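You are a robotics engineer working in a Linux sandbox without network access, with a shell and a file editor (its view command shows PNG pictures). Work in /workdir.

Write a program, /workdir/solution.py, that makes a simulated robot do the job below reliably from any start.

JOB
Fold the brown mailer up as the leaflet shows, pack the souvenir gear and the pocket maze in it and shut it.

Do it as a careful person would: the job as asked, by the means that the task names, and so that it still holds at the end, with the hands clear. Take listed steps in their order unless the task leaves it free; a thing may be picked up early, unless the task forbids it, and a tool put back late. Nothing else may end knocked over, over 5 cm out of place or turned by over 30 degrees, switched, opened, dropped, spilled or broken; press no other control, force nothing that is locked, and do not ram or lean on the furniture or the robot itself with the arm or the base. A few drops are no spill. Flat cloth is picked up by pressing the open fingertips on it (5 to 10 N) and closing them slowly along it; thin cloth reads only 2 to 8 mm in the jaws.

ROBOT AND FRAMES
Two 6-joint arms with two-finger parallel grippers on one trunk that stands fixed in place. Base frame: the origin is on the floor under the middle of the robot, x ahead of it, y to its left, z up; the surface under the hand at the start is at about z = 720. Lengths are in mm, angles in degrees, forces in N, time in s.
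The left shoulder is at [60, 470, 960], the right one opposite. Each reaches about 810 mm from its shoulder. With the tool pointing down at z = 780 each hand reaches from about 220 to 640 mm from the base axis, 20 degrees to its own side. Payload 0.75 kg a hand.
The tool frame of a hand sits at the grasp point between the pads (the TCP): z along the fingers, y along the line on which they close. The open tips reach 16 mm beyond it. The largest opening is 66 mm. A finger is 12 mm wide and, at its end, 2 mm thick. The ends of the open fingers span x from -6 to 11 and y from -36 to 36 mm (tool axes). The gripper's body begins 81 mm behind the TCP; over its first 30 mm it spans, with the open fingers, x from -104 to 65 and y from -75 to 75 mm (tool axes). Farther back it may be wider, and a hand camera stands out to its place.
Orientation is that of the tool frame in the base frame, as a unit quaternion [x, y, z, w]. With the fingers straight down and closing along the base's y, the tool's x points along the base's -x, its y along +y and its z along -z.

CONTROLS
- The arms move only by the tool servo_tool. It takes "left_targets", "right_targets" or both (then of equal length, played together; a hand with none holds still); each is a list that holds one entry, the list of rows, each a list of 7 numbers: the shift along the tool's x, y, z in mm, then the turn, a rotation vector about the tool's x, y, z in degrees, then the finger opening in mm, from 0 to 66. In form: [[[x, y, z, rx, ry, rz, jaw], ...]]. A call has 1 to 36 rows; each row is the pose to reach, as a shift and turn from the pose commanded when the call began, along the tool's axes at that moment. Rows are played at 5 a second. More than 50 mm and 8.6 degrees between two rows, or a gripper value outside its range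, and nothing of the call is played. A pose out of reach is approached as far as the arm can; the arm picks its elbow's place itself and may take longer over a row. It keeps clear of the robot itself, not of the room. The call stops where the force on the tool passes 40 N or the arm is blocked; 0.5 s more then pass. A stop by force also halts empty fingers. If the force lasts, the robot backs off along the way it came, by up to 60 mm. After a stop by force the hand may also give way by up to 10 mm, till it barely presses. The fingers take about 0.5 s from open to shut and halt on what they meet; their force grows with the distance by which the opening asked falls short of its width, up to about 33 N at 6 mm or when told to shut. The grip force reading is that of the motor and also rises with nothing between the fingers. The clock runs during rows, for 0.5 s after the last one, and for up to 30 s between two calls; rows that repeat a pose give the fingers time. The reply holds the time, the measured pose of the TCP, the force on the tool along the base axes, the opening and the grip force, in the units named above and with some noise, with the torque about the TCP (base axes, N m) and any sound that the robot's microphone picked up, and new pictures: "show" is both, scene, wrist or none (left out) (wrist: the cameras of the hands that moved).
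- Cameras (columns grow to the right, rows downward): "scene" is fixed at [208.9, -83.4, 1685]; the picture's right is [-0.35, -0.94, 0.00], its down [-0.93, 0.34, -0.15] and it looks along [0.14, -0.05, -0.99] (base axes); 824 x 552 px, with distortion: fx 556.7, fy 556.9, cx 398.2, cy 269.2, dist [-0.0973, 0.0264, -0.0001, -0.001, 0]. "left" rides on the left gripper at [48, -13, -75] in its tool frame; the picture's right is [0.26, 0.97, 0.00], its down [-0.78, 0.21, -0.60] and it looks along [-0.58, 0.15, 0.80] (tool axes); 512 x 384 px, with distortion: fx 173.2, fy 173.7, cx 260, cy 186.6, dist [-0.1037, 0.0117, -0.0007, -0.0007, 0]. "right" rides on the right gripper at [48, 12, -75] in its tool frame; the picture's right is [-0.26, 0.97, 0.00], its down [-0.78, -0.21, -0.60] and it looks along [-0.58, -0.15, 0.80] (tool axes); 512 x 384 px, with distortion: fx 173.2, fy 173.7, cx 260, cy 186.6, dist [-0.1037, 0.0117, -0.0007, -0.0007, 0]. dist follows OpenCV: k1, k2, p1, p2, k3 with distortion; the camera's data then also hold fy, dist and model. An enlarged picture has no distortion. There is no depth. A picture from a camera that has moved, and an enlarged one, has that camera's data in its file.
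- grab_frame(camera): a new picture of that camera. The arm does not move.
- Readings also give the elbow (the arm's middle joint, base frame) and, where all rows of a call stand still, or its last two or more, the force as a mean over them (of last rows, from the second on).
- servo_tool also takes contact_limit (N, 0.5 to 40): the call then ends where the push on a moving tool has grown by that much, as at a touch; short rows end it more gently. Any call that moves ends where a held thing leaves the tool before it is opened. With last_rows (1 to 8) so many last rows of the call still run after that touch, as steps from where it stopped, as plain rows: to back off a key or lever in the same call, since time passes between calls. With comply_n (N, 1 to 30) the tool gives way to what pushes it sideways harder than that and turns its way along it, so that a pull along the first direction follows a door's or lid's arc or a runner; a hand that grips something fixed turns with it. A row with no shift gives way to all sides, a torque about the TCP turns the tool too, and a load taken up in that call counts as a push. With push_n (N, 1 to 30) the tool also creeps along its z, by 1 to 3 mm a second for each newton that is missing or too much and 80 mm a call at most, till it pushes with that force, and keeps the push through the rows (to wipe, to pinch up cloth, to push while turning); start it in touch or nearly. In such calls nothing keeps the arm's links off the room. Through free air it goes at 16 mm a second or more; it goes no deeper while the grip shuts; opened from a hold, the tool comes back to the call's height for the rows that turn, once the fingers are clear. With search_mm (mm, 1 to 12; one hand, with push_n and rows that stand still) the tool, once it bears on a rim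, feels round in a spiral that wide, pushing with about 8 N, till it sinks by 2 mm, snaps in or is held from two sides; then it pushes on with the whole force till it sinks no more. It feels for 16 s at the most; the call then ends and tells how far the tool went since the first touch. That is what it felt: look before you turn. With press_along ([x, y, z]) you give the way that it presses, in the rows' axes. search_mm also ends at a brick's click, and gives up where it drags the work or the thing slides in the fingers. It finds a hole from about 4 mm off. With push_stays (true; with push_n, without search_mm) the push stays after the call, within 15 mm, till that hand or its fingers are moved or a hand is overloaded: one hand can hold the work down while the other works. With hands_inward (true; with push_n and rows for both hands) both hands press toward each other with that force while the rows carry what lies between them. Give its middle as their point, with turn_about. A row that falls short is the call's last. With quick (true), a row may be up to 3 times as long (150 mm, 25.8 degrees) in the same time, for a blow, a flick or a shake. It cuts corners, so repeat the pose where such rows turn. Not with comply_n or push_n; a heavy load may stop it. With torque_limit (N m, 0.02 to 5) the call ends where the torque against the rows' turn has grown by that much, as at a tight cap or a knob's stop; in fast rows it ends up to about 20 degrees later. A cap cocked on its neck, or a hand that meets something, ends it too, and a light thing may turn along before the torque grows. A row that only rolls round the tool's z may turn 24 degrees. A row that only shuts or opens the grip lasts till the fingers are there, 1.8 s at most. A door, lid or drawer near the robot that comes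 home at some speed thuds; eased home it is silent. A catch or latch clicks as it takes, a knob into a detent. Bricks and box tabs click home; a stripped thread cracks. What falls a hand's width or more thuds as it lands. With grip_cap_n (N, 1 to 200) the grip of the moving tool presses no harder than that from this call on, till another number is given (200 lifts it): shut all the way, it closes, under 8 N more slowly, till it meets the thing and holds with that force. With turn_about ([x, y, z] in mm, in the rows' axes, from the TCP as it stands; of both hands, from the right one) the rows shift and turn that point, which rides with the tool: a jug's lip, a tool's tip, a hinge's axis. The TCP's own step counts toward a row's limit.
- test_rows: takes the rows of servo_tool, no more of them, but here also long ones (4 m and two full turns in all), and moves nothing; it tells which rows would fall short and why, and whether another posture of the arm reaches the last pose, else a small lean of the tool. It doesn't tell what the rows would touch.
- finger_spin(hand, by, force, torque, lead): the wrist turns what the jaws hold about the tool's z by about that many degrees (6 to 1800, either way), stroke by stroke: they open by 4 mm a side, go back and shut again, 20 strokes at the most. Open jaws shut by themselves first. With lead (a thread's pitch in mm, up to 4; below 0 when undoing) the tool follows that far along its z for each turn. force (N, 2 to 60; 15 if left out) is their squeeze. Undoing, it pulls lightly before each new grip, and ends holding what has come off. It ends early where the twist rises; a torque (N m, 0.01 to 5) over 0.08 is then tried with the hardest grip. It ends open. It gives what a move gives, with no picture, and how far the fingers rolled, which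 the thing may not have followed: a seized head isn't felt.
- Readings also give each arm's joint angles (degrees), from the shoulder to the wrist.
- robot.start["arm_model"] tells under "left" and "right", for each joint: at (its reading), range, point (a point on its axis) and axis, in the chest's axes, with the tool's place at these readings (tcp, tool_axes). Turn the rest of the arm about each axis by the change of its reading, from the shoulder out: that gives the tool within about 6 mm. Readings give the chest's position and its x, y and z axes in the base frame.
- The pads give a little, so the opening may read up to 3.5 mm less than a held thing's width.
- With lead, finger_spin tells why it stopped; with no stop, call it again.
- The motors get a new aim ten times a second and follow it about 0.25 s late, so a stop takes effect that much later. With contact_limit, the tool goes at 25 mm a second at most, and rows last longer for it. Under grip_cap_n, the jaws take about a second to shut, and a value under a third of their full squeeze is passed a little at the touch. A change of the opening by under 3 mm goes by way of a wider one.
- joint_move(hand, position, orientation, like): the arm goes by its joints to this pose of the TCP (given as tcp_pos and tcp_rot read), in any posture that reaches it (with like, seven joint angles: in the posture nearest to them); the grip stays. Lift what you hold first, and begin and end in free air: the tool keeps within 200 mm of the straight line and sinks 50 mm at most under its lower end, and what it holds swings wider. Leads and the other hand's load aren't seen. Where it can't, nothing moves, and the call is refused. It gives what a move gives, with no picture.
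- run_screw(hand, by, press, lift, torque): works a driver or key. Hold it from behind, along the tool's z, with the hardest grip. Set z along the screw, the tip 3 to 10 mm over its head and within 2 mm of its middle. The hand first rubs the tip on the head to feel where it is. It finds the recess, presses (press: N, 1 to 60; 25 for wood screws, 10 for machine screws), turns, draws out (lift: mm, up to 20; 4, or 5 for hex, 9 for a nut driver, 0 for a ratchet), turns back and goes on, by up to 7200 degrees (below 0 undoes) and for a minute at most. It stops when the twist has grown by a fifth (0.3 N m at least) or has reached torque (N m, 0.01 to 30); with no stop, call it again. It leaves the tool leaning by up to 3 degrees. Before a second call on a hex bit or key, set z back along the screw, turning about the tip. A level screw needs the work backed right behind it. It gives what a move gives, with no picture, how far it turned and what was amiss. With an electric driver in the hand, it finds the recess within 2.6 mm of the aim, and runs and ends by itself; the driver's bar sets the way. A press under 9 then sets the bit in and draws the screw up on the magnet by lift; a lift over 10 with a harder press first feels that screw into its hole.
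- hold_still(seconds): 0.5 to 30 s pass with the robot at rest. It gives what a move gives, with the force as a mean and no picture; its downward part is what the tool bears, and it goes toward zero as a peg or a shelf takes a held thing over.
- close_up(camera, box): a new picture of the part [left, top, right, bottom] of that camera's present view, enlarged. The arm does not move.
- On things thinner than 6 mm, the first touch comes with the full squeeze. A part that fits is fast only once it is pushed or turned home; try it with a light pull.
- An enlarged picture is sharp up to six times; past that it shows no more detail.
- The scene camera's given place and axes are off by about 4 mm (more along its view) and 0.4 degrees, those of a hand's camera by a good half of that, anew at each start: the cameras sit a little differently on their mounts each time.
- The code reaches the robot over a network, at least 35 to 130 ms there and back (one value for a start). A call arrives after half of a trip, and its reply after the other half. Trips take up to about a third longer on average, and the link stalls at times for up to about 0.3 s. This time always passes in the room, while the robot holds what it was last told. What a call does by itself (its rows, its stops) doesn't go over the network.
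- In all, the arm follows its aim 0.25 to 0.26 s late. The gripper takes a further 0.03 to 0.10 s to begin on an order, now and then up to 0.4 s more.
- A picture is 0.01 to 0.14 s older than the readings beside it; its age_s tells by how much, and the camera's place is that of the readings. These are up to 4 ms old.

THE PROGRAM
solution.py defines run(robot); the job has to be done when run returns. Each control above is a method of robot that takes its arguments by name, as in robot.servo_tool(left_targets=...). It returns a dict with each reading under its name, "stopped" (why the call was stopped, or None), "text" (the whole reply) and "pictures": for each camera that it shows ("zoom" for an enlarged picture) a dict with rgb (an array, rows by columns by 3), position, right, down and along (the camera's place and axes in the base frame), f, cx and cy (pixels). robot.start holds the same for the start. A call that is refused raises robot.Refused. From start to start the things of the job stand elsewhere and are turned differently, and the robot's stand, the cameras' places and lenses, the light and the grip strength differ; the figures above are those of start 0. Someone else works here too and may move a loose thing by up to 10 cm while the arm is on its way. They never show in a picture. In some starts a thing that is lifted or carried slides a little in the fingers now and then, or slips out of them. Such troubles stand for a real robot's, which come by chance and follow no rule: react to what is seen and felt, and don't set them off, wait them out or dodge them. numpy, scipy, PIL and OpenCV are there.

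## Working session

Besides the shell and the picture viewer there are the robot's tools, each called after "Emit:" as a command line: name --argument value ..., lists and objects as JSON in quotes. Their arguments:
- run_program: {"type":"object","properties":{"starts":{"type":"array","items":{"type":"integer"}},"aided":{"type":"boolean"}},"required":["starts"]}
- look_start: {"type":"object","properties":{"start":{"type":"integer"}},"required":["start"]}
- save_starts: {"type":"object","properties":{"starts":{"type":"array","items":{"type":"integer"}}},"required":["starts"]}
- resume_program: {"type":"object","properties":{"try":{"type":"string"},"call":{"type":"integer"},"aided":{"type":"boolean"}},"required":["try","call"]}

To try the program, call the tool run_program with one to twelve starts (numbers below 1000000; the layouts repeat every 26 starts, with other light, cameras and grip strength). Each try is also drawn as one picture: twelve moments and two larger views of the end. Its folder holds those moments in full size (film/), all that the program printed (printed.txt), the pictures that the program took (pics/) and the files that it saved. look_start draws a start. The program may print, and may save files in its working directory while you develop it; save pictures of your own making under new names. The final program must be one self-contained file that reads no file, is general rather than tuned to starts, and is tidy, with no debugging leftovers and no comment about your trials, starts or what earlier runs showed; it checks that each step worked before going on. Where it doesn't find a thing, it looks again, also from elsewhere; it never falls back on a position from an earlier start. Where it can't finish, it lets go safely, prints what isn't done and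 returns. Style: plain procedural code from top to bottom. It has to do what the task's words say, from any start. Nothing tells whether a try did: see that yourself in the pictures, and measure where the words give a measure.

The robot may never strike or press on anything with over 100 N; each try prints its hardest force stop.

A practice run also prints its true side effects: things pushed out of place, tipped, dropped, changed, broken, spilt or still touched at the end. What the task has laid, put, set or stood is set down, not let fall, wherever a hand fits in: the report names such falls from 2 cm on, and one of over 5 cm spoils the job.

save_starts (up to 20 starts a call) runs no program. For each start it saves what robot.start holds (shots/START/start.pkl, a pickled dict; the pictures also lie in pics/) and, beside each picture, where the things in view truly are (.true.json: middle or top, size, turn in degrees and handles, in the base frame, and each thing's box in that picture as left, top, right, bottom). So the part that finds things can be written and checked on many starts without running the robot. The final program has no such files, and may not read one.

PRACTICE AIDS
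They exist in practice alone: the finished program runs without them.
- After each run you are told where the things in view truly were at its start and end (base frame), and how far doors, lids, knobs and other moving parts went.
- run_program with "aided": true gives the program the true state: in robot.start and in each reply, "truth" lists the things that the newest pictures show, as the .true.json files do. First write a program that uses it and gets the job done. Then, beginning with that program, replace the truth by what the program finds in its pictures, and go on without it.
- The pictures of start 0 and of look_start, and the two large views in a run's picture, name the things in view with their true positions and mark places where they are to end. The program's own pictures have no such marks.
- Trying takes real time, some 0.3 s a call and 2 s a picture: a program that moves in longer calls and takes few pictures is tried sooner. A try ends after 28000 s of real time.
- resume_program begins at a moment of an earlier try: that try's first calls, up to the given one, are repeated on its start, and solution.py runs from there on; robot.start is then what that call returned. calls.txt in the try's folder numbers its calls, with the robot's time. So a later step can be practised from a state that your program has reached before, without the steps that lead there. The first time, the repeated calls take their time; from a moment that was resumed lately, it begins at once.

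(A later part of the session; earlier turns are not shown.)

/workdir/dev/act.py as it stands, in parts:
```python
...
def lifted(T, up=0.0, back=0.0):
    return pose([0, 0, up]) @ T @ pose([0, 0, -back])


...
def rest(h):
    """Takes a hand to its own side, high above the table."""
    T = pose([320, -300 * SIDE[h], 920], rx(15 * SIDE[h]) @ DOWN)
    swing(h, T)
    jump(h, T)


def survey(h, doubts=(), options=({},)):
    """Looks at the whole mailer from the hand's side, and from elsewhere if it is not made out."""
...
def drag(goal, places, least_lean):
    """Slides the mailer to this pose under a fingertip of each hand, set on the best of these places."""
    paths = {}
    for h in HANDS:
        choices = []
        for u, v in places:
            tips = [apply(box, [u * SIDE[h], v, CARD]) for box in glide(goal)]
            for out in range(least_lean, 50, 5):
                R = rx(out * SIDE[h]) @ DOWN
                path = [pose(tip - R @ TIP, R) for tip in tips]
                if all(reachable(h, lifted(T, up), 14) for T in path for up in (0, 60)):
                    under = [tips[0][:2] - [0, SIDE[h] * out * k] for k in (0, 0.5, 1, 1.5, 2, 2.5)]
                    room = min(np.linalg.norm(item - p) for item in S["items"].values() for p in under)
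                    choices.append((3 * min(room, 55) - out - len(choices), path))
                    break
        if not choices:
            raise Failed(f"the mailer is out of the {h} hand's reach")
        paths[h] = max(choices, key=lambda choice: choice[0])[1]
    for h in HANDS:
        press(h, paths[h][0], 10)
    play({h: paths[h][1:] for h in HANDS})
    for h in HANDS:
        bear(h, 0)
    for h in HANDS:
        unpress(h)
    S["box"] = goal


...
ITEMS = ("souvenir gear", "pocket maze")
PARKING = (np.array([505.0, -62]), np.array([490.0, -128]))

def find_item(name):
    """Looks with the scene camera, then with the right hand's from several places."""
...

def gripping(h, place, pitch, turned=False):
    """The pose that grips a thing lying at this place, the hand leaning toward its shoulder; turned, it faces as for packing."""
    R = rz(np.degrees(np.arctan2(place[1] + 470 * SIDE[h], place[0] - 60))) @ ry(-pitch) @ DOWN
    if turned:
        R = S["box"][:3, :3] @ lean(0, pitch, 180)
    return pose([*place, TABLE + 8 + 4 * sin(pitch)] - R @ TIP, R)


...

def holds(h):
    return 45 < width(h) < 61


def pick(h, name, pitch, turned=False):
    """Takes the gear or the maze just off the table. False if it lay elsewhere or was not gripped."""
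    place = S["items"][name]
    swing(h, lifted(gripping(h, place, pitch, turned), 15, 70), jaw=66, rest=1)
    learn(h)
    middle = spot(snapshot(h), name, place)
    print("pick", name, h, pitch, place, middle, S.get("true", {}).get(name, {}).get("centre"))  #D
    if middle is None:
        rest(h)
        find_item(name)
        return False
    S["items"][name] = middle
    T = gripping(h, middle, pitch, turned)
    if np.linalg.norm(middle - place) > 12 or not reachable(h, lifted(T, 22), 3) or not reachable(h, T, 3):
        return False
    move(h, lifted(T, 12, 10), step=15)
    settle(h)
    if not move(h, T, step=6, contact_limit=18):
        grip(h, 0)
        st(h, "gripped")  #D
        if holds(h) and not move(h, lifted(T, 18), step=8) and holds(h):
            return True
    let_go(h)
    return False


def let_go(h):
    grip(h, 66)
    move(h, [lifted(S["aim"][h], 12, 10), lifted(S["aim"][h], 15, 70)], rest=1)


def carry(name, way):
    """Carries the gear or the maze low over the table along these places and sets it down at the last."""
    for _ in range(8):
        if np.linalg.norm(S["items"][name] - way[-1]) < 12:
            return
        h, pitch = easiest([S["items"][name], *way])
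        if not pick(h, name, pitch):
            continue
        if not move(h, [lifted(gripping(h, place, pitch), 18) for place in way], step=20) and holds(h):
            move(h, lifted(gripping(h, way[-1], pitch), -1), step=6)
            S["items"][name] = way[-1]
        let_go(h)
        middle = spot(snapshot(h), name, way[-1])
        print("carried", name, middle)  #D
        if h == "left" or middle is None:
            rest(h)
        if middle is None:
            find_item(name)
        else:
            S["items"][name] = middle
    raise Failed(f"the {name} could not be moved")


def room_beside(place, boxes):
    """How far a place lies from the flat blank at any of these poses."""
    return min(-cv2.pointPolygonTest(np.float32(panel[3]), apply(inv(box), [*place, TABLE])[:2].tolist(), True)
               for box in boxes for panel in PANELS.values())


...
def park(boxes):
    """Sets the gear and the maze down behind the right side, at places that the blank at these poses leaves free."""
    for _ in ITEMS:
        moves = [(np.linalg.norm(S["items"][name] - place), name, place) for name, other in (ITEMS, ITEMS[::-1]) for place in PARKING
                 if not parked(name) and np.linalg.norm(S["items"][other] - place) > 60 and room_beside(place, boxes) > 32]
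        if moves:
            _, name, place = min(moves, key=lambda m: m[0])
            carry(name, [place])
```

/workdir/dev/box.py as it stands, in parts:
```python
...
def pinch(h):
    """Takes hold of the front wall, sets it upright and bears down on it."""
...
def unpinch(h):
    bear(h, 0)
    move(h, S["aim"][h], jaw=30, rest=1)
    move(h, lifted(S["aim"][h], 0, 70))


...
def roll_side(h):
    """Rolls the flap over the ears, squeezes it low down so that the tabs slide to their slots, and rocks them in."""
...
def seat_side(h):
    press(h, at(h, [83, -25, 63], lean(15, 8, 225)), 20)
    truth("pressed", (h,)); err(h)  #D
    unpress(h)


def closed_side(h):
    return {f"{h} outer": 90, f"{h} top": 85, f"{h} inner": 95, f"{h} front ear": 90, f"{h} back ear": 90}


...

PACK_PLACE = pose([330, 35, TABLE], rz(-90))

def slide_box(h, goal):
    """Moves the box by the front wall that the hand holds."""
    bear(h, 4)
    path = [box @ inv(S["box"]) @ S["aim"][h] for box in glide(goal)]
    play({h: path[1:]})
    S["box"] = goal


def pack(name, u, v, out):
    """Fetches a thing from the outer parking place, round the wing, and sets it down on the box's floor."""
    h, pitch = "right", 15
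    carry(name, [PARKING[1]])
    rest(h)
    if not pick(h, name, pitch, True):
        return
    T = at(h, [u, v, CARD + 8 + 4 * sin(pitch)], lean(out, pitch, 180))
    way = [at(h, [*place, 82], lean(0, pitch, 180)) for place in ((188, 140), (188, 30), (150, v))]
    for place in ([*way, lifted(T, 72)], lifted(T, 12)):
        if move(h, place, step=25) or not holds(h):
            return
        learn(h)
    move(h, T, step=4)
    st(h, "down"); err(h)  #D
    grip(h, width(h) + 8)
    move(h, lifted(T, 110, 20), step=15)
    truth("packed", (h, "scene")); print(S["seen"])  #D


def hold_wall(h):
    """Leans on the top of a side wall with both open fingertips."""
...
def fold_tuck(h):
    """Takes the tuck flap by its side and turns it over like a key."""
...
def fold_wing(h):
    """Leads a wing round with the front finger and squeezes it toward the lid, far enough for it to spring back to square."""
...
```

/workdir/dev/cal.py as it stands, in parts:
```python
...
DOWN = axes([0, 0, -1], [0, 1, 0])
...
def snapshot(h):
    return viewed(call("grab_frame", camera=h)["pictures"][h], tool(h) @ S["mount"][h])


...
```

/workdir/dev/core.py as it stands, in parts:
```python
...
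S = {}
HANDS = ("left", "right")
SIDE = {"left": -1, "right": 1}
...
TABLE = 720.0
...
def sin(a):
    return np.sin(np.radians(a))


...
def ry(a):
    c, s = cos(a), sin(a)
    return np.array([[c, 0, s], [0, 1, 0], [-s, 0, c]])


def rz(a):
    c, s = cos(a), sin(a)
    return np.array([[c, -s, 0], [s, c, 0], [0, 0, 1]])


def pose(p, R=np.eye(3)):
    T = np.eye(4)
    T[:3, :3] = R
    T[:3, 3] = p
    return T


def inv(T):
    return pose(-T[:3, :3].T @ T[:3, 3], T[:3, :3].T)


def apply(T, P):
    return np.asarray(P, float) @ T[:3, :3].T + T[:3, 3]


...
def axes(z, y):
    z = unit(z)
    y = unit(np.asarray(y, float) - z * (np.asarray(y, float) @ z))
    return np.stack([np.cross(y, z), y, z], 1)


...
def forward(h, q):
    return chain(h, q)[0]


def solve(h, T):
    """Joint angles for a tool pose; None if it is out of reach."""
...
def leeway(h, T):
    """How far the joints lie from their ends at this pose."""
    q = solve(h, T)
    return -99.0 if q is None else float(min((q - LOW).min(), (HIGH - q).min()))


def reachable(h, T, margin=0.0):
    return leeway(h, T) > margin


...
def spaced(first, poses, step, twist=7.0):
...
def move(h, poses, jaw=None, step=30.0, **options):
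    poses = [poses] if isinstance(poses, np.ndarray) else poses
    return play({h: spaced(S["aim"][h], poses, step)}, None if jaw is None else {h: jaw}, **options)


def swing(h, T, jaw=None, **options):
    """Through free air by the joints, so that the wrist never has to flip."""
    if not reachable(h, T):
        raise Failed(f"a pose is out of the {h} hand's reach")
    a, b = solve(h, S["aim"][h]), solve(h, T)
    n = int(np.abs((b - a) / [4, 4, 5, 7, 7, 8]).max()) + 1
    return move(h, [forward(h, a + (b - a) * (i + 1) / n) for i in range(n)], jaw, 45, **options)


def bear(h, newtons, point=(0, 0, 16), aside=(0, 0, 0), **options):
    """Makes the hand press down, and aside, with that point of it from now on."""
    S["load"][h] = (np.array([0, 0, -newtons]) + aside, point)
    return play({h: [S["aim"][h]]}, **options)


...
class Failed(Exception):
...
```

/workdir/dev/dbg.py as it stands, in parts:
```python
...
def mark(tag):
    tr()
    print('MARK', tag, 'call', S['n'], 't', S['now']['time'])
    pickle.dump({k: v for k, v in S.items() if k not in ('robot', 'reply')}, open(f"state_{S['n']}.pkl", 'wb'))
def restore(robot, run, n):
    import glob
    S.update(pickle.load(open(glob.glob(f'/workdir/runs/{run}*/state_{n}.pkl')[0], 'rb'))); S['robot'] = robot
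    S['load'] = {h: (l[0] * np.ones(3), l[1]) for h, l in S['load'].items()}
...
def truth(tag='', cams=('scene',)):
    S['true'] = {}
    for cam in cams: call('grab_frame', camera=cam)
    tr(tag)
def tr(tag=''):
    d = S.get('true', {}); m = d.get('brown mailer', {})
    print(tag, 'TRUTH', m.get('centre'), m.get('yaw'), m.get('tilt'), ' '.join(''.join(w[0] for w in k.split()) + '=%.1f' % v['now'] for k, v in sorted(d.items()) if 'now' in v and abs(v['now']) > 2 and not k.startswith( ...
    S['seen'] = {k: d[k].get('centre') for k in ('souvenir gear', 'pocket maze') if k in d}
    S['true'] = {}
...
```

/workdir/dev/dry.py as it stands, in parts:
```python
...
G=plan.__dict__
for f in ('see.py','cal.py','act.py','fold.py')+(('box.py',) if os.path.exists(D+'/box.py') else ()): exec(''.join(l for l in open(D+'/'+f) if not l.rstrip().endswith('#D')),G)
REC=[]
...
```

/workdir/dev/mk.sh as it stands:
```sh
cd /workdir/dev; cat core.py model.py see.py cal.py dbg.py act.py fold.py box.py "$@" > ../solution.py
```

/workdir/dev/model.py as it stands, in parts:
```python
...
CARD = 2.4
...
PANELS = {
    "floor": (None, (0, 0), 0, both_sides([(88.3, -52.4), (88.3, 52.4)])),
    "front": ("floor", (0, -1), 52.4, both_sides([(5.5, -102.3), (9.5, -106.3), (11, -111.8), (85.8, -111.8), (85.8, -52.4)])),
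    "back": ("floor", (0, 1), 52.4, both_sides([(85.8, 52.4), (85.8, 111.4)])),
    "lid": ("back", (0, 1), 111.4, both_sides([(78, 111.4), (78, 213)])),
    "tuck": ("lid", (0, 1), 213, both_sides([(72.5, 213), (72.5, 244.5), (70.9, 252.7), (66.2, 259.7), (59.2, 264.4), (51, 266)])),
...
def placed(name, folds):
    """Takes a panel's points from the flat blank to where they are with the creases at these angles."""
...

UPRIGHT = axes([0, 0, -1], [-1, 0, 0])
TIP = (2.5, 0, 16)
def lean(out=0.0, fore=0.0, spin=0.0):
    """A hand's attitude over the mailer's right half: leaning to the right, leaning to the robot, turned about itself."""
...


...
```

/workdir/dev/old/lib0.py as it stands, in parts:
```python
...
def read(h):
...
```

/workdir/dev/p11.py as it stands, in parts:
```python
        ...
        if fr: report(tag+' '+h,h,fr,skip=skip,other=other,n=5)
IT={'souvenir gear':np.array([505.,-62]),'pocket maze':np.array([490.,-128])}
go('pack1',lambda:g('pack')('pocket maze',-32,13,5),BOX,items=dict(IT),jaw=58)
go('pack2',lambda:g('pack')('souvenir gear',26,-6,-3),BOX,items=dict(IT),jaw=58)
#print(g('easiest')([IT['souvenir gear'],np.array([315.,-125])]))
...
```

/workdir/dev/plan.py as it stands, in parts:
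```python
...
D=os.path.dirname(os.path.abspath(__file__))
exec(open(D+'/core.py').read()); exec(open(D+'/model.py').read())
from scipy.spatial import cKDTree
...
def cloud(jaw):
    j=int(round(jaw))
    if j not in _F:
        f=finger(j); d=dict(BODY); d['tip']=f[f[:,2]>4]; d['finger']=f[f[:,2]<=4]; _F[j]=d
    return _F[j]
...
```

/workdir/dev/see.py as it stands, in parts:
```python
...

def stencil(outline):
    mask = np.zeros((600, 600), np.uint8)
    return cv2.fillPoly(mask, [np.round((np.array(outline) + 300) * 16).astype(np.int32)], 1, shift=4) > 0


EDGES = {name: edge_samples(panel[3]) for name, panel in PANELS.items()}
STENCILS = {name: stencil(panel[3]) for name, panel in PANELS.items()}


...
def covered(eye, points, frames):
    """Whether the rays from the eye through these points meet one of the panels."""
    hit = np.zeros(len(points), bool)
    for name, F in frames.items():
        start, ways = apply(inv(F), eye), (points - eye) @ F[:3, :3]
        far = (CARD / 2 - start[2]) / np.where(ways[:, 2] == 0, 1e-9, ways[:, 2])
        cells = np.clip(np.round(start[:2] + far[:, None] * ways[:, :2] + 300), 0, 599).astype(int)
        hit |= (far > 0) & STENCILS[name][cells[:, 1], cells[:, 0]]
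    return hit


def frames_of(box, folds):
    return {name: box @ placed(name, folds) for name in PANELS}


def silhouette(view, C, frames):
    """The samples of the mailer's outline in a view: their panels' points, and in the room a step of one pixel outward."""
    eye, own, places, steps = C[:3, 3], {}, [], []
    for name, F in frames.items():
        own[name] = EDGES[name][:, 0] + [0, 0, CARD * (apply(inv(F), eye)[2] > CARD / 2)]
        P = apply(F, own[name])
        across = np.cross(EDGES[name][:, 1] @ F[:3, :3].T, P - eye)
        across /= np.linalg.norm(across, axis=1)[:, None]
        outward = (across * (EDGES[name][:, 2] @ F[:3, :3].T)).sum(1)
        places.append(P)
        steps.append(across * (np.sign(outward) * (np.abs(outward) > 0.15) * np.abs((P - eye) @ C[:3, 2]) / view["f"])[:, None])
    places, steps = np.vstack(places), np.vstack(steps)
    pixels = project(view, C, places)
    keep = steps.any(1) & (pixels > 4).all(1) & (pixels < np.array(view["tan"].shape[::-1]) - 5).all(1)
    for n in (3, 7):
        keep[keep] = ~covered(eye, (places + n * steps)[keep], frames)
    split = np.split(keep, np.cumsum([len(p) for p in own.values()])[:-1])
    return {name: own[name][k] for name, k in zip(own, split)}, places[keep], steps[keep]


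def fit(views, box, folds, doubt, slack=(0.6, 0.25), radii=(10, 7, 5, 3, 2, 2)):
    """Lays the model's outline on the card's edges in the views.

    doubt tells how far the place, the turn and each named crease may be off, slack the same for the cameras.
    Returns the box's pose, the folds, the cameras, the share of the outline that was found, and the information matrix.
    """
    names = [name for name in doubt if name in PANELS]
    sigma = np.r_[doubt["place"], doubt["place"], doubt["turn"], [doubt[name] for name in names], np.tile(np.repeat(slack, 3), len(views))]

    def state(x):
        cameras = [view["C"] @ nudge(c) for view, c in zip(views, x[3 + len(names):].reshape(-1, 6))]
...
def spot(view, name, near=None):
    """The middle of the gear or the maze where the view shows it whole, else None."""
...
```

```bash
cd /workdir/dev; python3 - <<'E'
s=open('core.py').read()
a=s.index("def swing("); b=s.index("def bear(")
s=s[:a]+'''def arc(h, poses):
    """The way through these poses by the joints, so that the wrist never has to flip."""
    angles, path = [solve(h, T) for T in poses], []
    for a, b in zip(angles, angles[1:]):
        n = int(np.abs((b - a) / [4, 4, 5, 7, 7, 8]).max()) + 1
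        path += [forward(h, a + (b - a) * (i + 1) / n) for i in range(n)]
    return path


def swing(h, T, jaw=None, **options):
    """Through free air; over the mailer or out to the side where the straight way would graze it."""
    if not reachable(h, T):
        raise Failed(f"a pose is out of the {h} hand's reach")
    A, wide, ways = S["aim"][h], S["jaw"][h] if jaw is None else jaw, []
    enough = min(25, room(h, A, wide) - 2, room(h, T, wide) - 2)
    for out, up in ((0, 0), (0, 40), (50, 30), (0, 90), (70, 80), (0, 140), (130, 120)):
        vias = [pose([0, -SIDE[h] * out, up]) @ E for E in (A, T) if up]
        path = arc(h, [A, *(E for E in vias if reachable(h, E, 3)), T])
        ways.append((min(enough, *(room(h, E, wide) for E in path)), path))
        if ways[-1][0] == enough:
            break
    if len(ways) > 1: print("detour", h, [round(w[0]) for w in ways], round(enough))  #D
    return move(h, max(ways, key=lambda way: way[0])[1], jaw, 45, **options)


'''+s[b:]
open('core.py','w').write(s)
s=open('model.py').read()
s=s.replace('''UPRIGHT = axes(''','''def frames_of(box, folds):
    return {name: box @ placed(name, folds) for name in PANELS}


def distance_map(outline):
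    outside = cv2.fillPoly(np.ones((600, 600), np.uint8), [np.round((np.array(outline) + 300) * 16).astype(np.int32)], 0, shift=4)
    return cv2.distanceTransform(outside, cv2.DIST_L2, 5)


def block(*ranges):
    return np.stack(np.meshgrid(*(np.linspace(a, b, int((b - a) / 15) + 2) for a, b in ranges)), -1).reshape(-1, 3)


BESIDE = {name: distance_map(panel[3]) for name, panel in PANELS.items()}
BODY = np.vstack([block((-20, 20), (-75, 75), (-101, -76)), block((-113, -62), (-24, 24), (-138, -100)),
                  block((20, 64), (-24, 24), (-96, -73)), block((-30, 30), (-30, 30), (-215, -100))])
FINGER = np.vstack([block((-4 - d / 3, 9 + d / 3), (0.1 * d, min(2 + 0.4 * d, 27)), (16 - d, 16 - d)) for d in range(0, 80, 13)])


def room(h, T, jaw=66.0):
    """How far the hand at this pose keeps from the mailer and from the robot's platform."""
    if "box" not in S:
        return 99.0
    finger = FINGER + [0, jaw / 2, 0]
    points = apply(T, np.vstack([BODY, finger, finger * [1, -1, 1]]))
    least = np.maximum(points[:, 0] - 170, points[:, 2] - 852).min()
    for name, F in frames_of(S["box"], S["folds"]).items():
        P = apply(inv(F), points)
        cells = np.clip(np.round(P[:, :2] + 300), 0, 599).astype(int)
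        least = min(least, np.hypot(BESIDE[name][cells[:, 1], cells[:, 0]], P[:, 2] - CARD / 2).min())
    return float(least)


UPRIGHT = axes(''')
open('model.py','w').write(s)
s=open('see.py').read()
a=s.index("def stencil("); b=s.index("EDGES =")
s=s[:a]+s[b:]
s=s.replace('STENCILS = {name: stencil(panel[3]) for name, panel in PANELS.items()}\n','')
s=s.replace('(far > 0) & STENCILS[name][cells[:, 1], cells[:, 0]]','(far > 0) & (BESIDE[name][cells[:, 1], cells[:, 0]] == 0)')
s=s.replace('''def frames_of(box, folds):
    return {name: box @ placed(name, folds) for name in PANELS}


''','')
open('see.py','w').write(s)
s=open('act.py').read()
s=s.replace("PARKING = (np.array([505.0, -62]), np.array([490.0, -128]))","PARKING = (np.array([522.0, -68]), np.array([490.0, -130]))")
open('act.py','w').write(s)
s=open('p11.py').read()
s=s.replace("np.array([505.,-62])","G['PARKING'][0]").replace("np.array([490.,-128])","G['PARKING'][1]")
open('p11.py','w').write(s)
E
grep -n "def room_beside" -A4 act.py; sed -i 's/room = min(np.linalg.norm(item/space = min(np.linalg.norm(item/; s/3 \* min(room, 55)/3 * min(space, 55)/' act.py
time python3 p11.py 336 40 -90 | cut -c1-230 | head -14
```

```text
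229:def room_beside(place, boxes):
230-    """How far a place lies from the flat blank at any of these poses."""
231-    return min(-cv2.pointPolygonTest(np.float32(panel[3]), apply(inv(box), [*place, TABLE])[:2].tolist(), True)
232-               for box in boxes for panel in PANELS.values())
233-Traceback (most recent call last):
  File "/workdir/dev/p11.py", line 19, in <module>
    go('pack1',lambda:g('pack')('pocket maze',-32,13,5),BOX,items=dict(IT),jaw=58)
    ~~^^^^^^^^^^^^^^^^^^^^^^^^^^^^^^^^^^^^^^^^^^^^^^^^^^^^^^^^^^^^^^^^^^^^^^^^^^^^
  File "/workdir/dev/p11.py", line 9, in go
    r=dry(act,pose([b[0],b[1],720],rz(b[2])),folds,items)
  File "/workdir/dev/dry.py", line 18, in dry
    try: act()
         ~~~^^
  File "/workdir/dev/p11.py", line 19, in <lambda>
    go('pack1',lambda:g('pack')('pocket maze',-32,13,5),BOX,items=dict(IT),jaw=58)
                      ~~~~~~~~~^^^^^^^^^^^^^^^^^^^^^^^^
  File "<string>", line 108, in pack
  File "<string>", line 26, in rest
  File "<string>", line 278, in swing
  File "<string>", line 75, in room
    return _nx.concatenate(arrs, 0, dtype=dtype, casting=casting)
           ~~~~~~~~~~~~~~~^^^^^^^^^^^^^^^^^^^^^^^^^^^^^^^^^^^^^^^
ValueError: all the input array dimensions except for the concatenation axis must match exactly, but along dimension 1, the array at index 0 has size 1 and the array at index 1 has size 3

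real	0m1.713s
user	0m1.334s
sys	0m0.306s
```

```bash
cd /workdir/dev; sed -i "s/^BODY={/PBODY={/; s/d=dict(BODY)/d=dict(PBODY)/" plan.py; time python3 p11.py 336 40 -90 | cut -c1-230 | head -14
```

```text
pack1 right finger-left inner[-31  6 26] 1; finger-left top[-31  6 26] 2; finger-right wing[188 100 97] 6; finger-left front ear[-31  6 26] 7; finger-left outer[-31  6 26] 8; | q3 [123.  46.] q4 [  6. -12.] q5min 41.0 q6 [  27. -1
pack2 right rail-right wing[150 162 43] 4; finger-right inner[ 25 -13 26] 5; finger-right top[ 25 -13 26] 6; finger-right wing[188 100 97] 6; finger-front[ 25 -13 26] 7; | q3 [117.  62.] q4 [ -0. -16.] q5min 18.0 q6 [  30. -109.]
hold left tip-front[-97 -21 76] 8; rail-left wing[-97 -21 76] 13; q5[-97 -21 76] 18; finger-left wing[-101 -22  95] 28; rail-lid[-97 -21 76] 43; | q3 [121. 123.] q4 [ 2. 55.] q5min 20.0 q6 [37. 86.]
tuck right finger-right wing[ 68 43 146] 0; finger-lid[ 68 43 146] 9; q4[ 68 39 155] 19; tip-lid[ 92 35 176] 30; tip-right wing[ 92 35 176] 30; | q3 [121. 134.] q4 [  3. 132.] q5min 52.0 q6 [ 34. -51.]
wing right tip-lid[ 60 58 127] 3; rail-right wing[ 60 58 127] 10; finger-tuck[ 60 58 127] 13; q6[116 62 127] 29; tip-tuck[111 64 143] 38; | q3 [120. 113.] q4 [ 4. 93.] q5min 51.0 q6 [  26. -133.]
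wing left tip-lid[-60 58 127] 3; rail-left wing[-60 58 127] 12; finger-tuck[-60 58 127] 13; q6[-113  61 127] 24; tip-tuck[-111  64 143] 38; | q3 [120. 119.] q4 [ 4. 86.] q5min 57.0 q6 [  25. -136.]
holder tip-right wing[ 97 -21 76] 3; tip-lid[ 97 -21 76] 3; finger-right wing[ 97 -21 76] 6; cam-tuck[ 97 -21 76] 8; | q3 [109. 109.] q4 [38. 38.] q5min 21.0 q6 [111. 111.]
tent 90 66 finger-tuck[-30 28 152] 0; tip-lid[-30 28 152] 0; finger-left wing[-30 28 152] 21; q5[-30 28 152] 60; | q3 [92. 92.] q4 [18. 18.] q5min 48.0 q6 [-53. -53.]
tent 70 66 tip-lid[-30  3 144] 0; finger-tuck[-30  3 144] 9; finger-left wing[-30  3 144] 20; q5[-30  3 144] 55; | q3 [97. 97.] q4 [18. 18.] q5min 44.0 q6 [-52. -52.]
tent 55 66 finger-tuck[-30 -11 133] 0; tip-lid[-30 -11 133] 0; finger-left wing[-30 -11 133] 25; q5[-30 -11 133] 50; | q3 [100. 100.] q4 [19. 19.] q5min 41.0 q6 [-51. -51.]
tent 40 66 tip-lid[-30 -22 120] 0; tip-tuck[-30 -22 120] 0; finger-left wing[-30 -22 120] 29; tip-front[-30 -22 120] 41; | q3 [103. 103.] q4 [20. 20.] q5min 38.0 q6 [-51. -51.]
tent 40 34 tip-lid[-30 -6 120] 0; tip-tuck[-30 -6 120] 0; finger-left wing[-30 -6 120] 26; q5[-30 -6 120] 48; | q3 [100. 100.] q4 [20. 20.] q5min 40.0 q6 [-53. -53.]
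tent 30 34 tip-lid[-30 -13 110] 0; tip-tuck[-30 -13 110] 0; finger-left wing[-30 -13 110] 26; tip-front[-30 -13 110] 38; | q3 [102. 102.] q4 [20. 20.] q5min 38.0 q6 [-53. -53.]
tent 20 34 tip-lid[-30 -18 100] 0; tip-tuck[-30 -18 100] 0; finger-left wing[-30 -18 100] 27; tip-front[-30 -18 100] 28; | q3 [103. 103.] q4 [21. 21.] q5min 36.0 q6 [-53. -53.]
real	0m22.483s
user	0m20.873s
sys	0m0.217s
```

```bash
cd /workdir/dev; python3 - <<'E'
s=open('act.py').read()
a=s.index("def gripping("); b=s.index("def holds(")
s=s[:a]+'''def gripping(place, R):
    """The pose that grips a thing lying at this place with the hand in this attitude."""
    return pose([*place, TABLE + 8 + 4 * np.hypot(R[0, 2], R[1, 2])] - R @ TIP, R)


def attitude(h, place, pitch):
    """How easily the hand grips at this place when it leans by this much, and the best way for it to face."""
    options = []
    for off in (0, 15, -15, 30, -30, 50):
        R = rz(np.degrees(np.arctan2(place[1] + 470 * SIDE[h], place[0] - 60)) + SIDE[h] * off) @ ry(-pitch) @ DOWN
        T = gripping(place, R)
        ease = min(16, leeway(h, T), leeway(h, lifted(T, 25)))
        if ease > 0:
            ease = min(ease, room(h, lifted(T, 18)) - 4, room(h, lifted(T, 15, 70)) - 4)
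        options.append((ease - abs(off) / 30, R))
        if ease == 16:
            break
    return max(options, key=lambda option: option[0])


def easiest(places):
    """The hand, and its attitudes at these places, that reach them all with the most ease."""
    options = []
    for h in HANDS:
        for pitch in range(0, 49, 4):
            eases, attitudes = zip(*(attitude(h, place, pitch) for place in places))
            options.append((min(eases) - pitch / 20 - (h == "left"), h, attitudes))
    ease, h, attitudes = max(options, key=lambda option: option[0])
    if ease < -3:
        raise Failed("a thing lies out of reach")
    return h, attitudes


'''+s[b:]
s=s.replace('def pick(h, name, pitch, turned=False):','def pick(h, name, R):')
s=s.replace('gripping(h, place, pitch, turned)','gripping(place, R)').replace('gripping(h, middle, pitch, turned)','gripping(middle, R)')
s=s.replace('print("pick", name, h, pitch, place','print("pick", name, h, R[:, 2] * 10, place')
a=s.index("def carry("); b=s.index("def room_beside(")
s=s[:a]+'''def carry(name, goal):
    """Carries the gear or the maze to this place, as low over the table as the mailer allows, and sets it down."""
    for _ in range(8):
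        if np.linalg.norm(S["items"][name] - goal) < 12:
            return
        h, (first, last) = easiest([S["items"][name], goal])
        if not pick(h, name, first):
            continue
        A, B = gripping(S["items"][name], first), gripping(goal, last)
        ways = [[lifted(A, up), *spaced(lifted(A, up), [lifted(B, up)], 20), lifted(B, 18)] for up in (18, 45, 90, 170)]
        way = max(ways, key=lambda way: min(12, *(room(h, T) if reachable(h, T) else -1 for T in way)))
        if not move(h, way, step=20) and holds(h):
            move(h, lifted(B, -1), step=6)
            S["items"][name] = goal
        let_go(h)
        middle = spot(snapshot(h), name, goal)
        print("carried", name, middle)  #D
        if h == "left" or middle is None:
            rest(h)
        if middle is None:
            find_item(name)
        else:
            S["items"][name] = middle
    raise Failed(f"the {name} could not be moved")


'''+s[b:]
s=s.replace("carry(name, [place])","carry(name, place)")
open('act.py','w').write(s)
s=open('box.py').read()
s=s.replace("carry(name, [PARKING[1]])","carry(name, PARKING[1])").replace("pick(h, name, pitch, True)",'pick(h, name, S["box"][:3, :3] @ lean(0, pitch, 180))').replace("    rest(h)\n    if not pick","    if not pick")
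s=s.replace("PACK_PLACE = pose([330, 35, TABLE]","PACK_PLACE = pose([336, 40, TABLE]")
open('box.py','w').write(s)
s=open('dry.py').read()
s=s.replace("for f in ('see.py'","SRC=lambda f:''.join(l for l in open(D+'/'+f) if not l.rstrip().endswith('#D'))\nfor f in ('see.py'")
open('dry.py','w').write(s)
E
time python3 p11.py 336 40 -90 | cut -c1-230 | head -4
cat > r2.py <<'E'


def run(robot):
    restore(robot, '054', 449)
    try:
        S['folds'].update(closed_side('right')); S['folds']['front'] = 88
        unpinch('left'); rest('left')
        survey('right', {'front': 4, 'back': 4, 'left outer': 10}, [{'left outer': 42}])
        pinch('right'); S['folds']['front'] = 90
        survey('left', {'back': 4, 'left outer': 10})
        mark('pinched')
        roll_side('left')
        truth('rolled', ('left', 'scene'))
        seat_side('left')
        S['folds'].update(closed_side('left'))
        truth('seated', ('left', 'scene'))
        rest('left')
        slide_box('right', PACK_PLACE)
        unpinch('right')
        survey('right', {'front': 4, 'back': 4, 'lid': 4})
        mark('sides')
    except Failed as failure:
        print("Not done:", failure)
E
sh mk.sh r2.py
```

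```text
pack1 right finger-left inner[-31  6 26] 1; finger-left top[-31  6 26] 2; finger-right wing[188 100 97] 6; finger-left front ear[-31  6 26] 7; finger-left outer[-31  6 26] 8; | q3 [120.  46.] q4 [ -0. -12.] q5min 41.0 q6 [  29. -1
pack2 right finger-right inner[ 25 -13 26] 5; finger-right top[ 25 -13 26] 6; finger-right wing[188 100 97] 6; finger-front[ 25 -13 26] 7; d405-platform[ 25 -13 34] 9; | q3 [118.  62.] q4 [  2. -16.] q5min 27.0 q6 [  27. -109.]
hold left tip-front[-97 -21 76] 8; rail-left wing[-97 -21 76] 13; q5[-97 -21 76] 18; finger-left wing[-101 -22  95] 28; rail-lid[-97 -21 76] 43; | q3 [121. 123.] q4 [ 2. 55.] q5min 20.0 q6 [37. 86.]
tuck right finger-right wing[ 68 43 146] 0; finger-lid[ 68 43 146] 9; q4[ 68 39 155] 19; tip-lid[ 92 35 176] 30; tip-right wing[ 92 35 176] 30; | q3 [121. 134.] q4 [  3. 132.] q5min 52.0 q6 [ 34. -51.]
real	0m24.477s
user	0m21.911s
sys	0m0.315s
```

Emit:
resume_program --try "054_start23" --call 449 --aided true

```text
start 23: the program ran to its end; ended at 919 s after 53 calls; force stops 0; side effects: none; picture: runs/055_start23/film.png
truly, at the start (base frame, mm): brown mailer middle [297.0, -27.0, 721.0], turned -95.0 degrees; souvenir gear middle [378.0, -250.0, 728.0], turned -75.0 degrees; brown mailer inside top [301.0, -27.0, 723.0], turned -95.0 degrees; pocket maze middle [591.0, -198.0, 728.0], turned 14.0 degrees; brown mailer left outer wall middle [308.0, 91.0, 721.0], turned to -0.0 degrees (shut 90.0, open 0.0); brown mailer left back ear middle [387.0, 73.0, 721.0], turned to 0.0 degrees (shut 90.0, open 0.0); brown mailer left wall top middle [311.0, 123.0, 721.0], turned to 0.0 degrees (shut 90.0, open 0.0); brown mailer left inner wall middle [314.0, 156.0, 721.0], turned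 to 0.0 degrees (shut 90.0, open 0.0); brown mailer back wall middle [379.0, -34.0, 721.0], turned to -0.0 degrees (shut 90.0, open 0.0); brown mailer left front ear middle [227.0, 88.0, 721.0], turned to -0.0 degrees (shut 90.0, open 0.0); brown mailer left lid wing middle [468.0, 56.0, 721.0], turned to 0.0 degrees (shut 90.0, open 0.0); brown mailer front wall middle [216.0, -19.0, 721.0], turned to 0.0 degrees (shut 90.0, open 0.0); brown mailer lid middle [459.0, -42.0, 721.0], turned to -0.0 degrees (shut 90.0, open 0.0); brown mailer right lid wing middle [450.0, -140.0, 721.0], turned to 0.0 degrees (shut 90.0, open 0.0); brown mailer right back ear middle [367.0, -142.0, 721.0], turned to 0.0 degrees (shut 90.0, open 0.0); brown mailer right inner wall middle [280.0, -209.0, 721.0], turned to 0.0 degrees (shut 90.0, open 0.0)
truly, at the end (base frame, mm): brown mailer middle [342.0, 39.0, 721.0], turned -88.0 degrees; souvenir gear middle [505.0, -63.0, 728.0], turned -66.0 degrees; brown mailer inside top [346.0, 39.0, 723.0], turned -88.0 degrees; pocket maze middle [490.0, -128.0, 728.0], turned 25.0 degrees; brown mailer right lid wing middle [409.0, -58.0, 831.0], turned to 1.3 degrees (shut 90.0, open 0.0); brown mailer right wall top middle [345.0, -47.0, 781.0], turned to 83.7 degrees (shut 90.0, open 0.0); brown mailer right outer wall middle [345.0, -50.0, 751.0], turned to 89.5 degrees (shut 90.0, open 0.0); brown mailer right inner wall middle [345.0, -43.0, 752.0], turned to 95.6 degrees (shut 90.0, open 0.0); brown mailer right back ear middle [378.0, -45.0, 752.0], turned to 89.4 degrees (shut 90.0, open 0.0); brown mailer tuck flap middle [413.0, 41.0, 907.0], turned to 0.2 degrees (shut 90.0, open 0.0); brown mailer lid middle [406.0, 41.0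, 831.0], turned to 0.7 degrees (shut 90.0, open 0.0); brown mailer left lid wing middle [397.0, 138.0, 832.0], turned to 14.7 degrees (shut 90.0, open 0.0); brown mailer front wall middle [290.0, 37.0, 751.0], turned to 90.4 degrees (shut 90.0, open 0.0); brown mailer back wall middle [398.0, 40.0, 751.0], turned to 83.9 degrees (shut 90.0, open 0.0); brown mailer left wall top middle [339.0, 124.0, 781.0], turned to 82.6 degrees (shut 90.0, open 0.0); brown mailer left outer wall middle [339.0, 127.0, 751.0], turned to 89.6 degrees (shut 90.0, open 0.0)
truly, parts that move: brown mailer left outer wall turns from 90 (shut) to 0 (open) degrees: -0 at the start, -0 to 90.5 on the way, 89.6 at the end; brown mailer left back ear turns from 90 (shut) to 0 (open) degrees: 0 at the start, 0 to 90.4 on the way, 89.4 at the end; brown mailer left wall top turns from 90 (shut) to 0 (open) degrees: 0 at the start, 0 to 91.7 on the way, 82.6 at the end; brown mailer left inner wall turns from 90 (shut) to 0 (open) degrees: 0 at the start, 0 to 108.6 on the way, 96.6 at the end; brown mailer back wall turns from 90 (shut) to 0 (open) degrees: -0 at the start, -0 to 83.9 on the way, 83.9 at the end; brown mailer left front ear turns from 90 (shut) to 0 (open) degrees: -0 at the start, -0 to 90.2 on the way, 89.5 at the end; brown mailer left lid wing turns from 90 (shut) to 0 (open) degrees: 0 at the start, 0 to 14.8 on the way, 14.7 at the end; brown mailer front wall turns from 90 (shut) to 0 (open) degrees: 0 at the start, 0 to 90.5 on the way, 90.4 at the end
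  fit right 0.96 [361.5  28.2] -92.3 moved [1.9 2.2] f=86.2 b=80.4 lo=42.0
survey TRUTH [361.0, 28.0, 721.0] -92.0 0 bw=82.8 fw=88.7 rbe=89.5 riw=95.5 row=89.5 rwt=83.7
pinched j2.3 g21.0 F[-3.8 -0.4  7.7] TRUTH [360.0, 28.0, 722.0] -92.0 1 bw=82.8 fw=88.5 riw=95.5 row=89.5 rwt=83.7
upright j2.4 g21.3 F[ 6.9 -6.  15.2] TRUTH [360.0, 28.0, 721.0] -92.0 0 bw=82.9 fw=88.9 riw=95.5 row=89.5 rwt=83.7
  fit left 0.75 [356.8  28.2] -94.2 moved [ 0.2 -4.7] b=78.5 lo=42.3
survey TRUTH [360.0, 28.0, 721.0] -92.0 0 bw=82.9 fw=89.5 rbe=89.5 riw=95.5 row=89.5 rwt=83.7
 TRUTH None None None 
MARK pinched call 463 t 858.0
detour left [11, 13] 13
down TRUTH [361.0, 29.0, 721.0] -92.0 0 bw=83.9 fw=90.3 rbe=89.4 riw=95.6 row=89.5 rwt=83.7
 l tip [-83.1 -14.7  12.2] err [2.9 1.3 1.2] rot [ 0.2 -0.4 -0.2] F [-6.  -5.6  3.3] w 65.8 0.0
squeezed TRUTH [362.0, 29.0, 721.0] -92.0 0 bw=83.9 fw=90.4 rbe=89.4 rfe=89.5 riw=95.6 row=89.5 rwt=83.7
 l tip [-83.  -14.2  11.6] err [3.  1.8 0.6] rot [0.3 0.  0.1] F [-4.5 -3.9  6.4] w 8.6 14.3
TEXT 476 ['heard: click, click']
rocked TRUTH [361.0, 29.0, 721.0] -92.0 0 bw=83.9 fw=90.4 rfe=89.5 riw=95.6 row=89.5 rwt=83.7
 l tip [-83.6 -14.8  10.6] err [ 2.4  1.2 -0.4] rot [ 0.2 -0.4  0.6] F [-5.3 -4.1  7. ] w 9.4 16.4
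rocked TRUTH [361.0, 29.0, 722.0] -92.0 0 bw=83.9 fw=90.4 rfe=89.5 riw=95.6 row=89.5 rwt=83.7
 l tip [-83.9 -15.3   9.9] err [ 2.1  0.7 -1.1] rot [ 0.2 -0.4  0.9] F [-5.1 -3.   5.6] w 9.4 17.1
rolled TRUTH [361.0, 30.0, 721.0] -92.0 0 bw=83.9 fw=90.4 rbe=89.4 riw=95.6 row=89.5 rwt=83.7
pressed TRUTH [361.0, 30.0, 721.0] -92.0 0 bw=83.9 fw=90.4 rbe=89.4 riw=95.6 row=89.5 rwt=83.7
 l tip [-82.8 -25.3  62. ] err [ 0.2 -0.3 -1. ] rot [-0.  -0.1  0. ] F [ 0.4  2.1 20.4] w 0.0 16.3
seated TRUTH [361.0, 30.0, 721.0] -92.0 0 bw=83.9 fw=90.4 rbe=89.4 riw=95.6 row=89.5 rwt=83.7
  fit right 0.87 [340.  38.] -88.1 moved [2. 4.] f=90.6 b=80.9 l=3.8
survey TRUTH [342.0, 39.0, 721.0] -88.0 0 bw=83.9 fw=90.4 rbe=89.4 riw=95.6 row=89.5 rwt=83.7
 TRUTH None None None 
MARK sides call 502 t 918.6
```

```bash
cd /workdir/dev
cat > r2.py <<'E'


def run(robot):
    restore(robot, '055', 502); S['mute'] = 'left'
    try:
        pack('pocket maze', -32, 13, 5)
        survey('right', {'back': 3})
        pack('souvenir gear', 26, -6, -3)
        survey('right', {'back': 3, 'lid': 3})
        mark('packed')
    except Failed as failure:
        print("Not done:", failure)
E
sh mk.sh r2.py
```

```text
(no output)
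```

Emit:
resume_program --try "055_start23" --call 502 --aided true

```text
start 23: the program ran to its end; ended at 1007 s after 47 calls; force stops 0; side effects: none; picture: runs/056_start23/film.png
truly, at the start (base frame, mm): brown mailer middle [297.0, -27.0, 721.0], turned -95.0 degrees; souvenir gear middle [378.0, -250.0, 728.0], turned -75.0 degrees; brown mailer inside top [301.0, -27.0, 723.0], turned -95.0 degrees; pocket maze middle [591.0, -198.0, 728.0], turned 14.0 degrees; brown mailer left outer wall middle [308.0, 91.0, 721.0], turned to -0.0 degrees (shut 90.0, open 0.0); brown mailer left back ear middle [387.0, 73.0, 721.0], turned to 0.0 degrees (shut 90.0, open 0.0); brown mailer left wall top middle [311.0, 123.0, 721.0], turned to 0.0 degrees (shut 90.0, open 0.0); brown mailer left inner wall middle [314.0, 156.0, 721.0], turned to 0.0 degrees (shut 90.0, open 0.0); brown mailer back wall middle [379.0, -34.0, 721.0], turned to -0.0 degrees (shut 90.0, open 0.0); brown mailer left front ear middle [227.0, 88.0, 721.0], turned to -0.0 degrees (shut 90.0, open 0.0); brown mailer left lid wing middle [468.0, 56.0, 721.0], turned to 0.0 degrees (shut 90.0, open 0.0); brown mailer front wall middle [216.0, -19.0, 721.0], turned to 0.0 degrees (shut 90.0, open 0.0); brown mailer lid middle [459.0, -42.0, 721.0], turned to -0.0 degrees (shut 90.0, open 0.0); brown mailer right lid wing middle [450.0, -140.0, 721.0], turned to 0.0 degrees (shut 90.0, open 0.0); brown mailer right back ear middle [367.0, -142.0, 721.0], turned to 0.0 degrees (shut 90.0, open 0.0); brown mailer right inner wall middle [280.0, -209.0, 721.0], turned to 0.0 degrees (shut 90.0, open 0.0)
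truly, at the end (base frame, mm): brown mailer middle [340.0, 43.0, 721.0], turned -90.0 degrees; souvenir gear middle [334.0, 19.0, 731.0], turned -53.0 degrees; brown mailer inside top [344.0, 43.0, 723.0], turned -90.0 degrees; pocket maze middle [357.0, 86.0, 731.0], turned 19.0 degrees; brown mailer right lid wing middle [404.0, -55.0, 831.0], turned to 1.3 degrees (shut 90.0, open 0.0); brown mailer right wall top middle [341.0, -42.0, 781.0], turned to 83.7 degrees (shut 90.0, open 0.0); brown mailer right outer wall middle [341.0, -46.0, 751.0], turned to 89.5 degrees (shut 90.0, open 0.0); brown mailer right inner wall middle [341.0, -38.0, 752.0], turned to 95.6 degrees (shut 90.0, open 0.0); brown mailer right back ear middle [373.0, -42.0, 752.0], turned to 89.4 degrees (shut 90.0, open 0.0); brown mailer tuck flap middle [410.0, 44.0, 907.0], turned to 0.2 degrees (shut 90.0, open 0.0); brown mailer lid middle [403.0, 43.0, 831.0], turned to 0.7 degrees (shut 90.0, open 0.0); brown mailer left lid wing middle [397.0, 141.0, 832.0], turned to 14.7 degrees (shut 90.0, open 0.0); brown mailer front wall middle [288.0, 43.0, 751.0], turned to 90.5 degrees (shut 90.0, open 0.0); brown mailer back wall middle [396.0, 43.0, 751.0], turned to 84.0 degrees (shut 90.0, open 0.0); brown mailer left wall top middle [339.0, 128.0, 781.0], turned to 82.5 degrees (shut 90.0, open 0.0); brown mailer left outer wall middle [339.0, 131.0, 751.0], turned to 89.6 degrees (shut 90.0, open 0.0)
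truly, parts that move: brown mailer left outer wall turns from 90 (shut) to 0 (open) degrees: -0 at the start, -0 to 90.5 on the way, 89.6 at the end; brown mailer left back ear turns from 90 (shut) to 0 (open) degrees: 0 at the start, 0 to 90.5 on the way, 89.4 at the end; brown mailer left wall top turns from 90 (shut) to 0 (open) degrees: 0 at the start, 0 to 92 on the way, 82.5 at the end; brown mailer left inner wall turns from 90 (shut) to 0 (open) degrees: 0 at the start, 0 to 110.1 on the way, 96.8 at the end; brown mailer back wall turns from 90 (shut) to 0 (open) degrees: -0 at the start, -0 to 84 on the way, 84 at the end; brown mailer left front ear turns from 90 (shut) to 0 (open) degrees: -0 at the start, -0 to 90.2 on the way, 89.5 at the end; brown mailer left lid wing turns from 90 (shut) to 0 (open) degrees: 0 at the start, 0 to 14.8 on the way, 14.7 at the end; brown mailer front wall turns from 90 (shut) to 0 (open) degrees: 0 at the start, 0 to 90.5 on the way, 90.5 at the end
detour right [0, 12] 12
pick pocket maze right [ 2.6  0.1 -9.7] [ 490.7 -127.9] [ 488.4 -128.8] [490.0, -128.0, 728.0]
gripped j54.1 g21.2 F[ 6.7 -9.6  2.5] TRUTH [342.0, 39.0, 721.0] -88.0 0 bw=84.0 rbe=89.4 riw=95.6 row=89.5 rwt=83.7
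down j54.1 g20.9 F[12.8 -5.7  3.7] TRUTH [342.0, 39.0, 721.0] -88.0 0 bw=84.0 fw=90.5 rbe=89.4 riw=95.6 row=89.5 rwt=83.7
 r tip [-32.5  12.8  13. ] err [-0.5 -0.2  1.6] rot [0.  0.2 0. ] F [12.8 -5.7  3.7] w 54.1 20.9
packed TRUTH [340.0, 43.0, 721.0] -90.0 0 bw=84.0 fw=90.5 riw=95.6 rwt=83.7
{'souvenir gear': [505.0, -63.0, 728.0], 'pocket maze': [354.0, 74.0, 731.0]}
detour right [15, 25] 25
  fit right 0.86 [338.1  42.6] -89.6 moved [-4.6 -1.7] b=81.2
survey TRUTH [340.0, 43.0, 721.0] -90.0 0 bw=84.0 fw=90.5 rbe=89.4 riw=95.6 row=89.5 rwt=83.7
detour right [0, 11] 11
pick souvenir gear right [ 1.5  1.4 -9.8] [506.  -62.1] [505.4 -63.2] [505.0, -63.0, 728.0]
gripped j52.7 g20.9 F[ 7.2 -9.3  2.3] TRUTH [340.0, 43.0, 721.0] -90.0 0 bw=84.0 rbe=89.4 riw=95.6 row=89.5 rwt=83.7
carried souvenir gear [ 492.3 -129.4]
detour right [11, 19] 19
pick souvenir gear right [ 2.6  0.  -9.7] [ 492.3 -129.4] [ 490.4 -130.4] [492.0, -130.0, 728.0]
gripped j53.6 g21.7 F[ 2.1 -2.6  2.9] TRUTH [340.0, 43.0, 721.0] -90.0 0 bw=84.0 rbe=89.4 riw=95.6 row=89.5 rwt=83.7
down j53.6 g20.3 F[11.7 -4.9  4.6] TRUTH [340.0, 43.0, 721.0] -90.0 0 bw=84.0 fw=90.5 rbe=89.4 riw=95.6 row=89.5 rwt=83.7
 r tip [25.5 -5.5 11.4] err [-0.5  0.5 -0.1] rot [-0.1 -0.2 -0.2] F [11.7 -4.9  4.6] w 53.6 20.3
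packed TRUTH [340.0, 43.0, 721.0] -90.0 0 bw=84.0 fw=90.5 rbe=89.4 riw=95.6 row=89.5 rwt=83.7
{'souvenir gear': [334.0, 19.0, 731.0], 'pocket maze': [357.0, 86.0, 731.0]}
  fit right 0.88 [338.6  42.8] -89.6 moved [-0.2  0.5] b=81.8 l=2.8
survey TRUTH [340.0, 43.0, 721.0] -90.0 0 bw=84.0 fw=90.5 rbe=89.4 riw=95.6 row=89.5 rwt=83.7
 TRUTH None None None 
MARK packed call 549 t 1006.5
```

```bash
cd /workdir/dev
python3 - <<'E'
s=open('box.py').read()
s=s.replace("def pack(name, u, v, out):","def pack(name, u, v, out, yaw):").replace("4 * sin(pitch)], lean(out, pitch, 180))","4 * sin(pitch)], rz(yaw) @ lean(out, pitch, 180))")
open('box.py','w').write(s)
s=open('p11.py').read()
s=s.replace("-32,13,5","-32,13,5,0").replace("26,-6,-3","27,-6,-3,20")
open('p11.py','w').write(s)
E
cat > r2.py <<'E'


def run(robot):
    restore(robot, '056', 549); S['mute'] = '#'
    try:
        hold_wall('left')
        survey('right', {'back': 3, 'lid': 3, 'tuck': 3})
        fold_tuck('right')
        survey('right', {'back': 3, 'lid': 5, 'tuck': 15}, [{'tuck': 70}])
        mark('tuck')
        fold_wing('right')
        survey('right', {'back': 3, 'lid': 5, 'tuck': 5, 'right wing': 15}, [{'right wing': 85}])
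        mark('wing')
    except Failed as failure:
        print("Not done:", failure)
E
python3 - <<'E'
s=open('/workdir/dev/dbg.py').read()
s=s.replace("and not k.startswith(S.get('mute', '#'))","and not any(m in k for m in S.get('mute', '#').split(','))")
open('/workdir/dev/dbg.py','w').write(s)
E
sed -i "s/S\['mute'\] = '#'/S['mute'] = 'ear,outer,inner,top'/" r2.py
sh mk.sh r2.py
```

```text
(no output)
```

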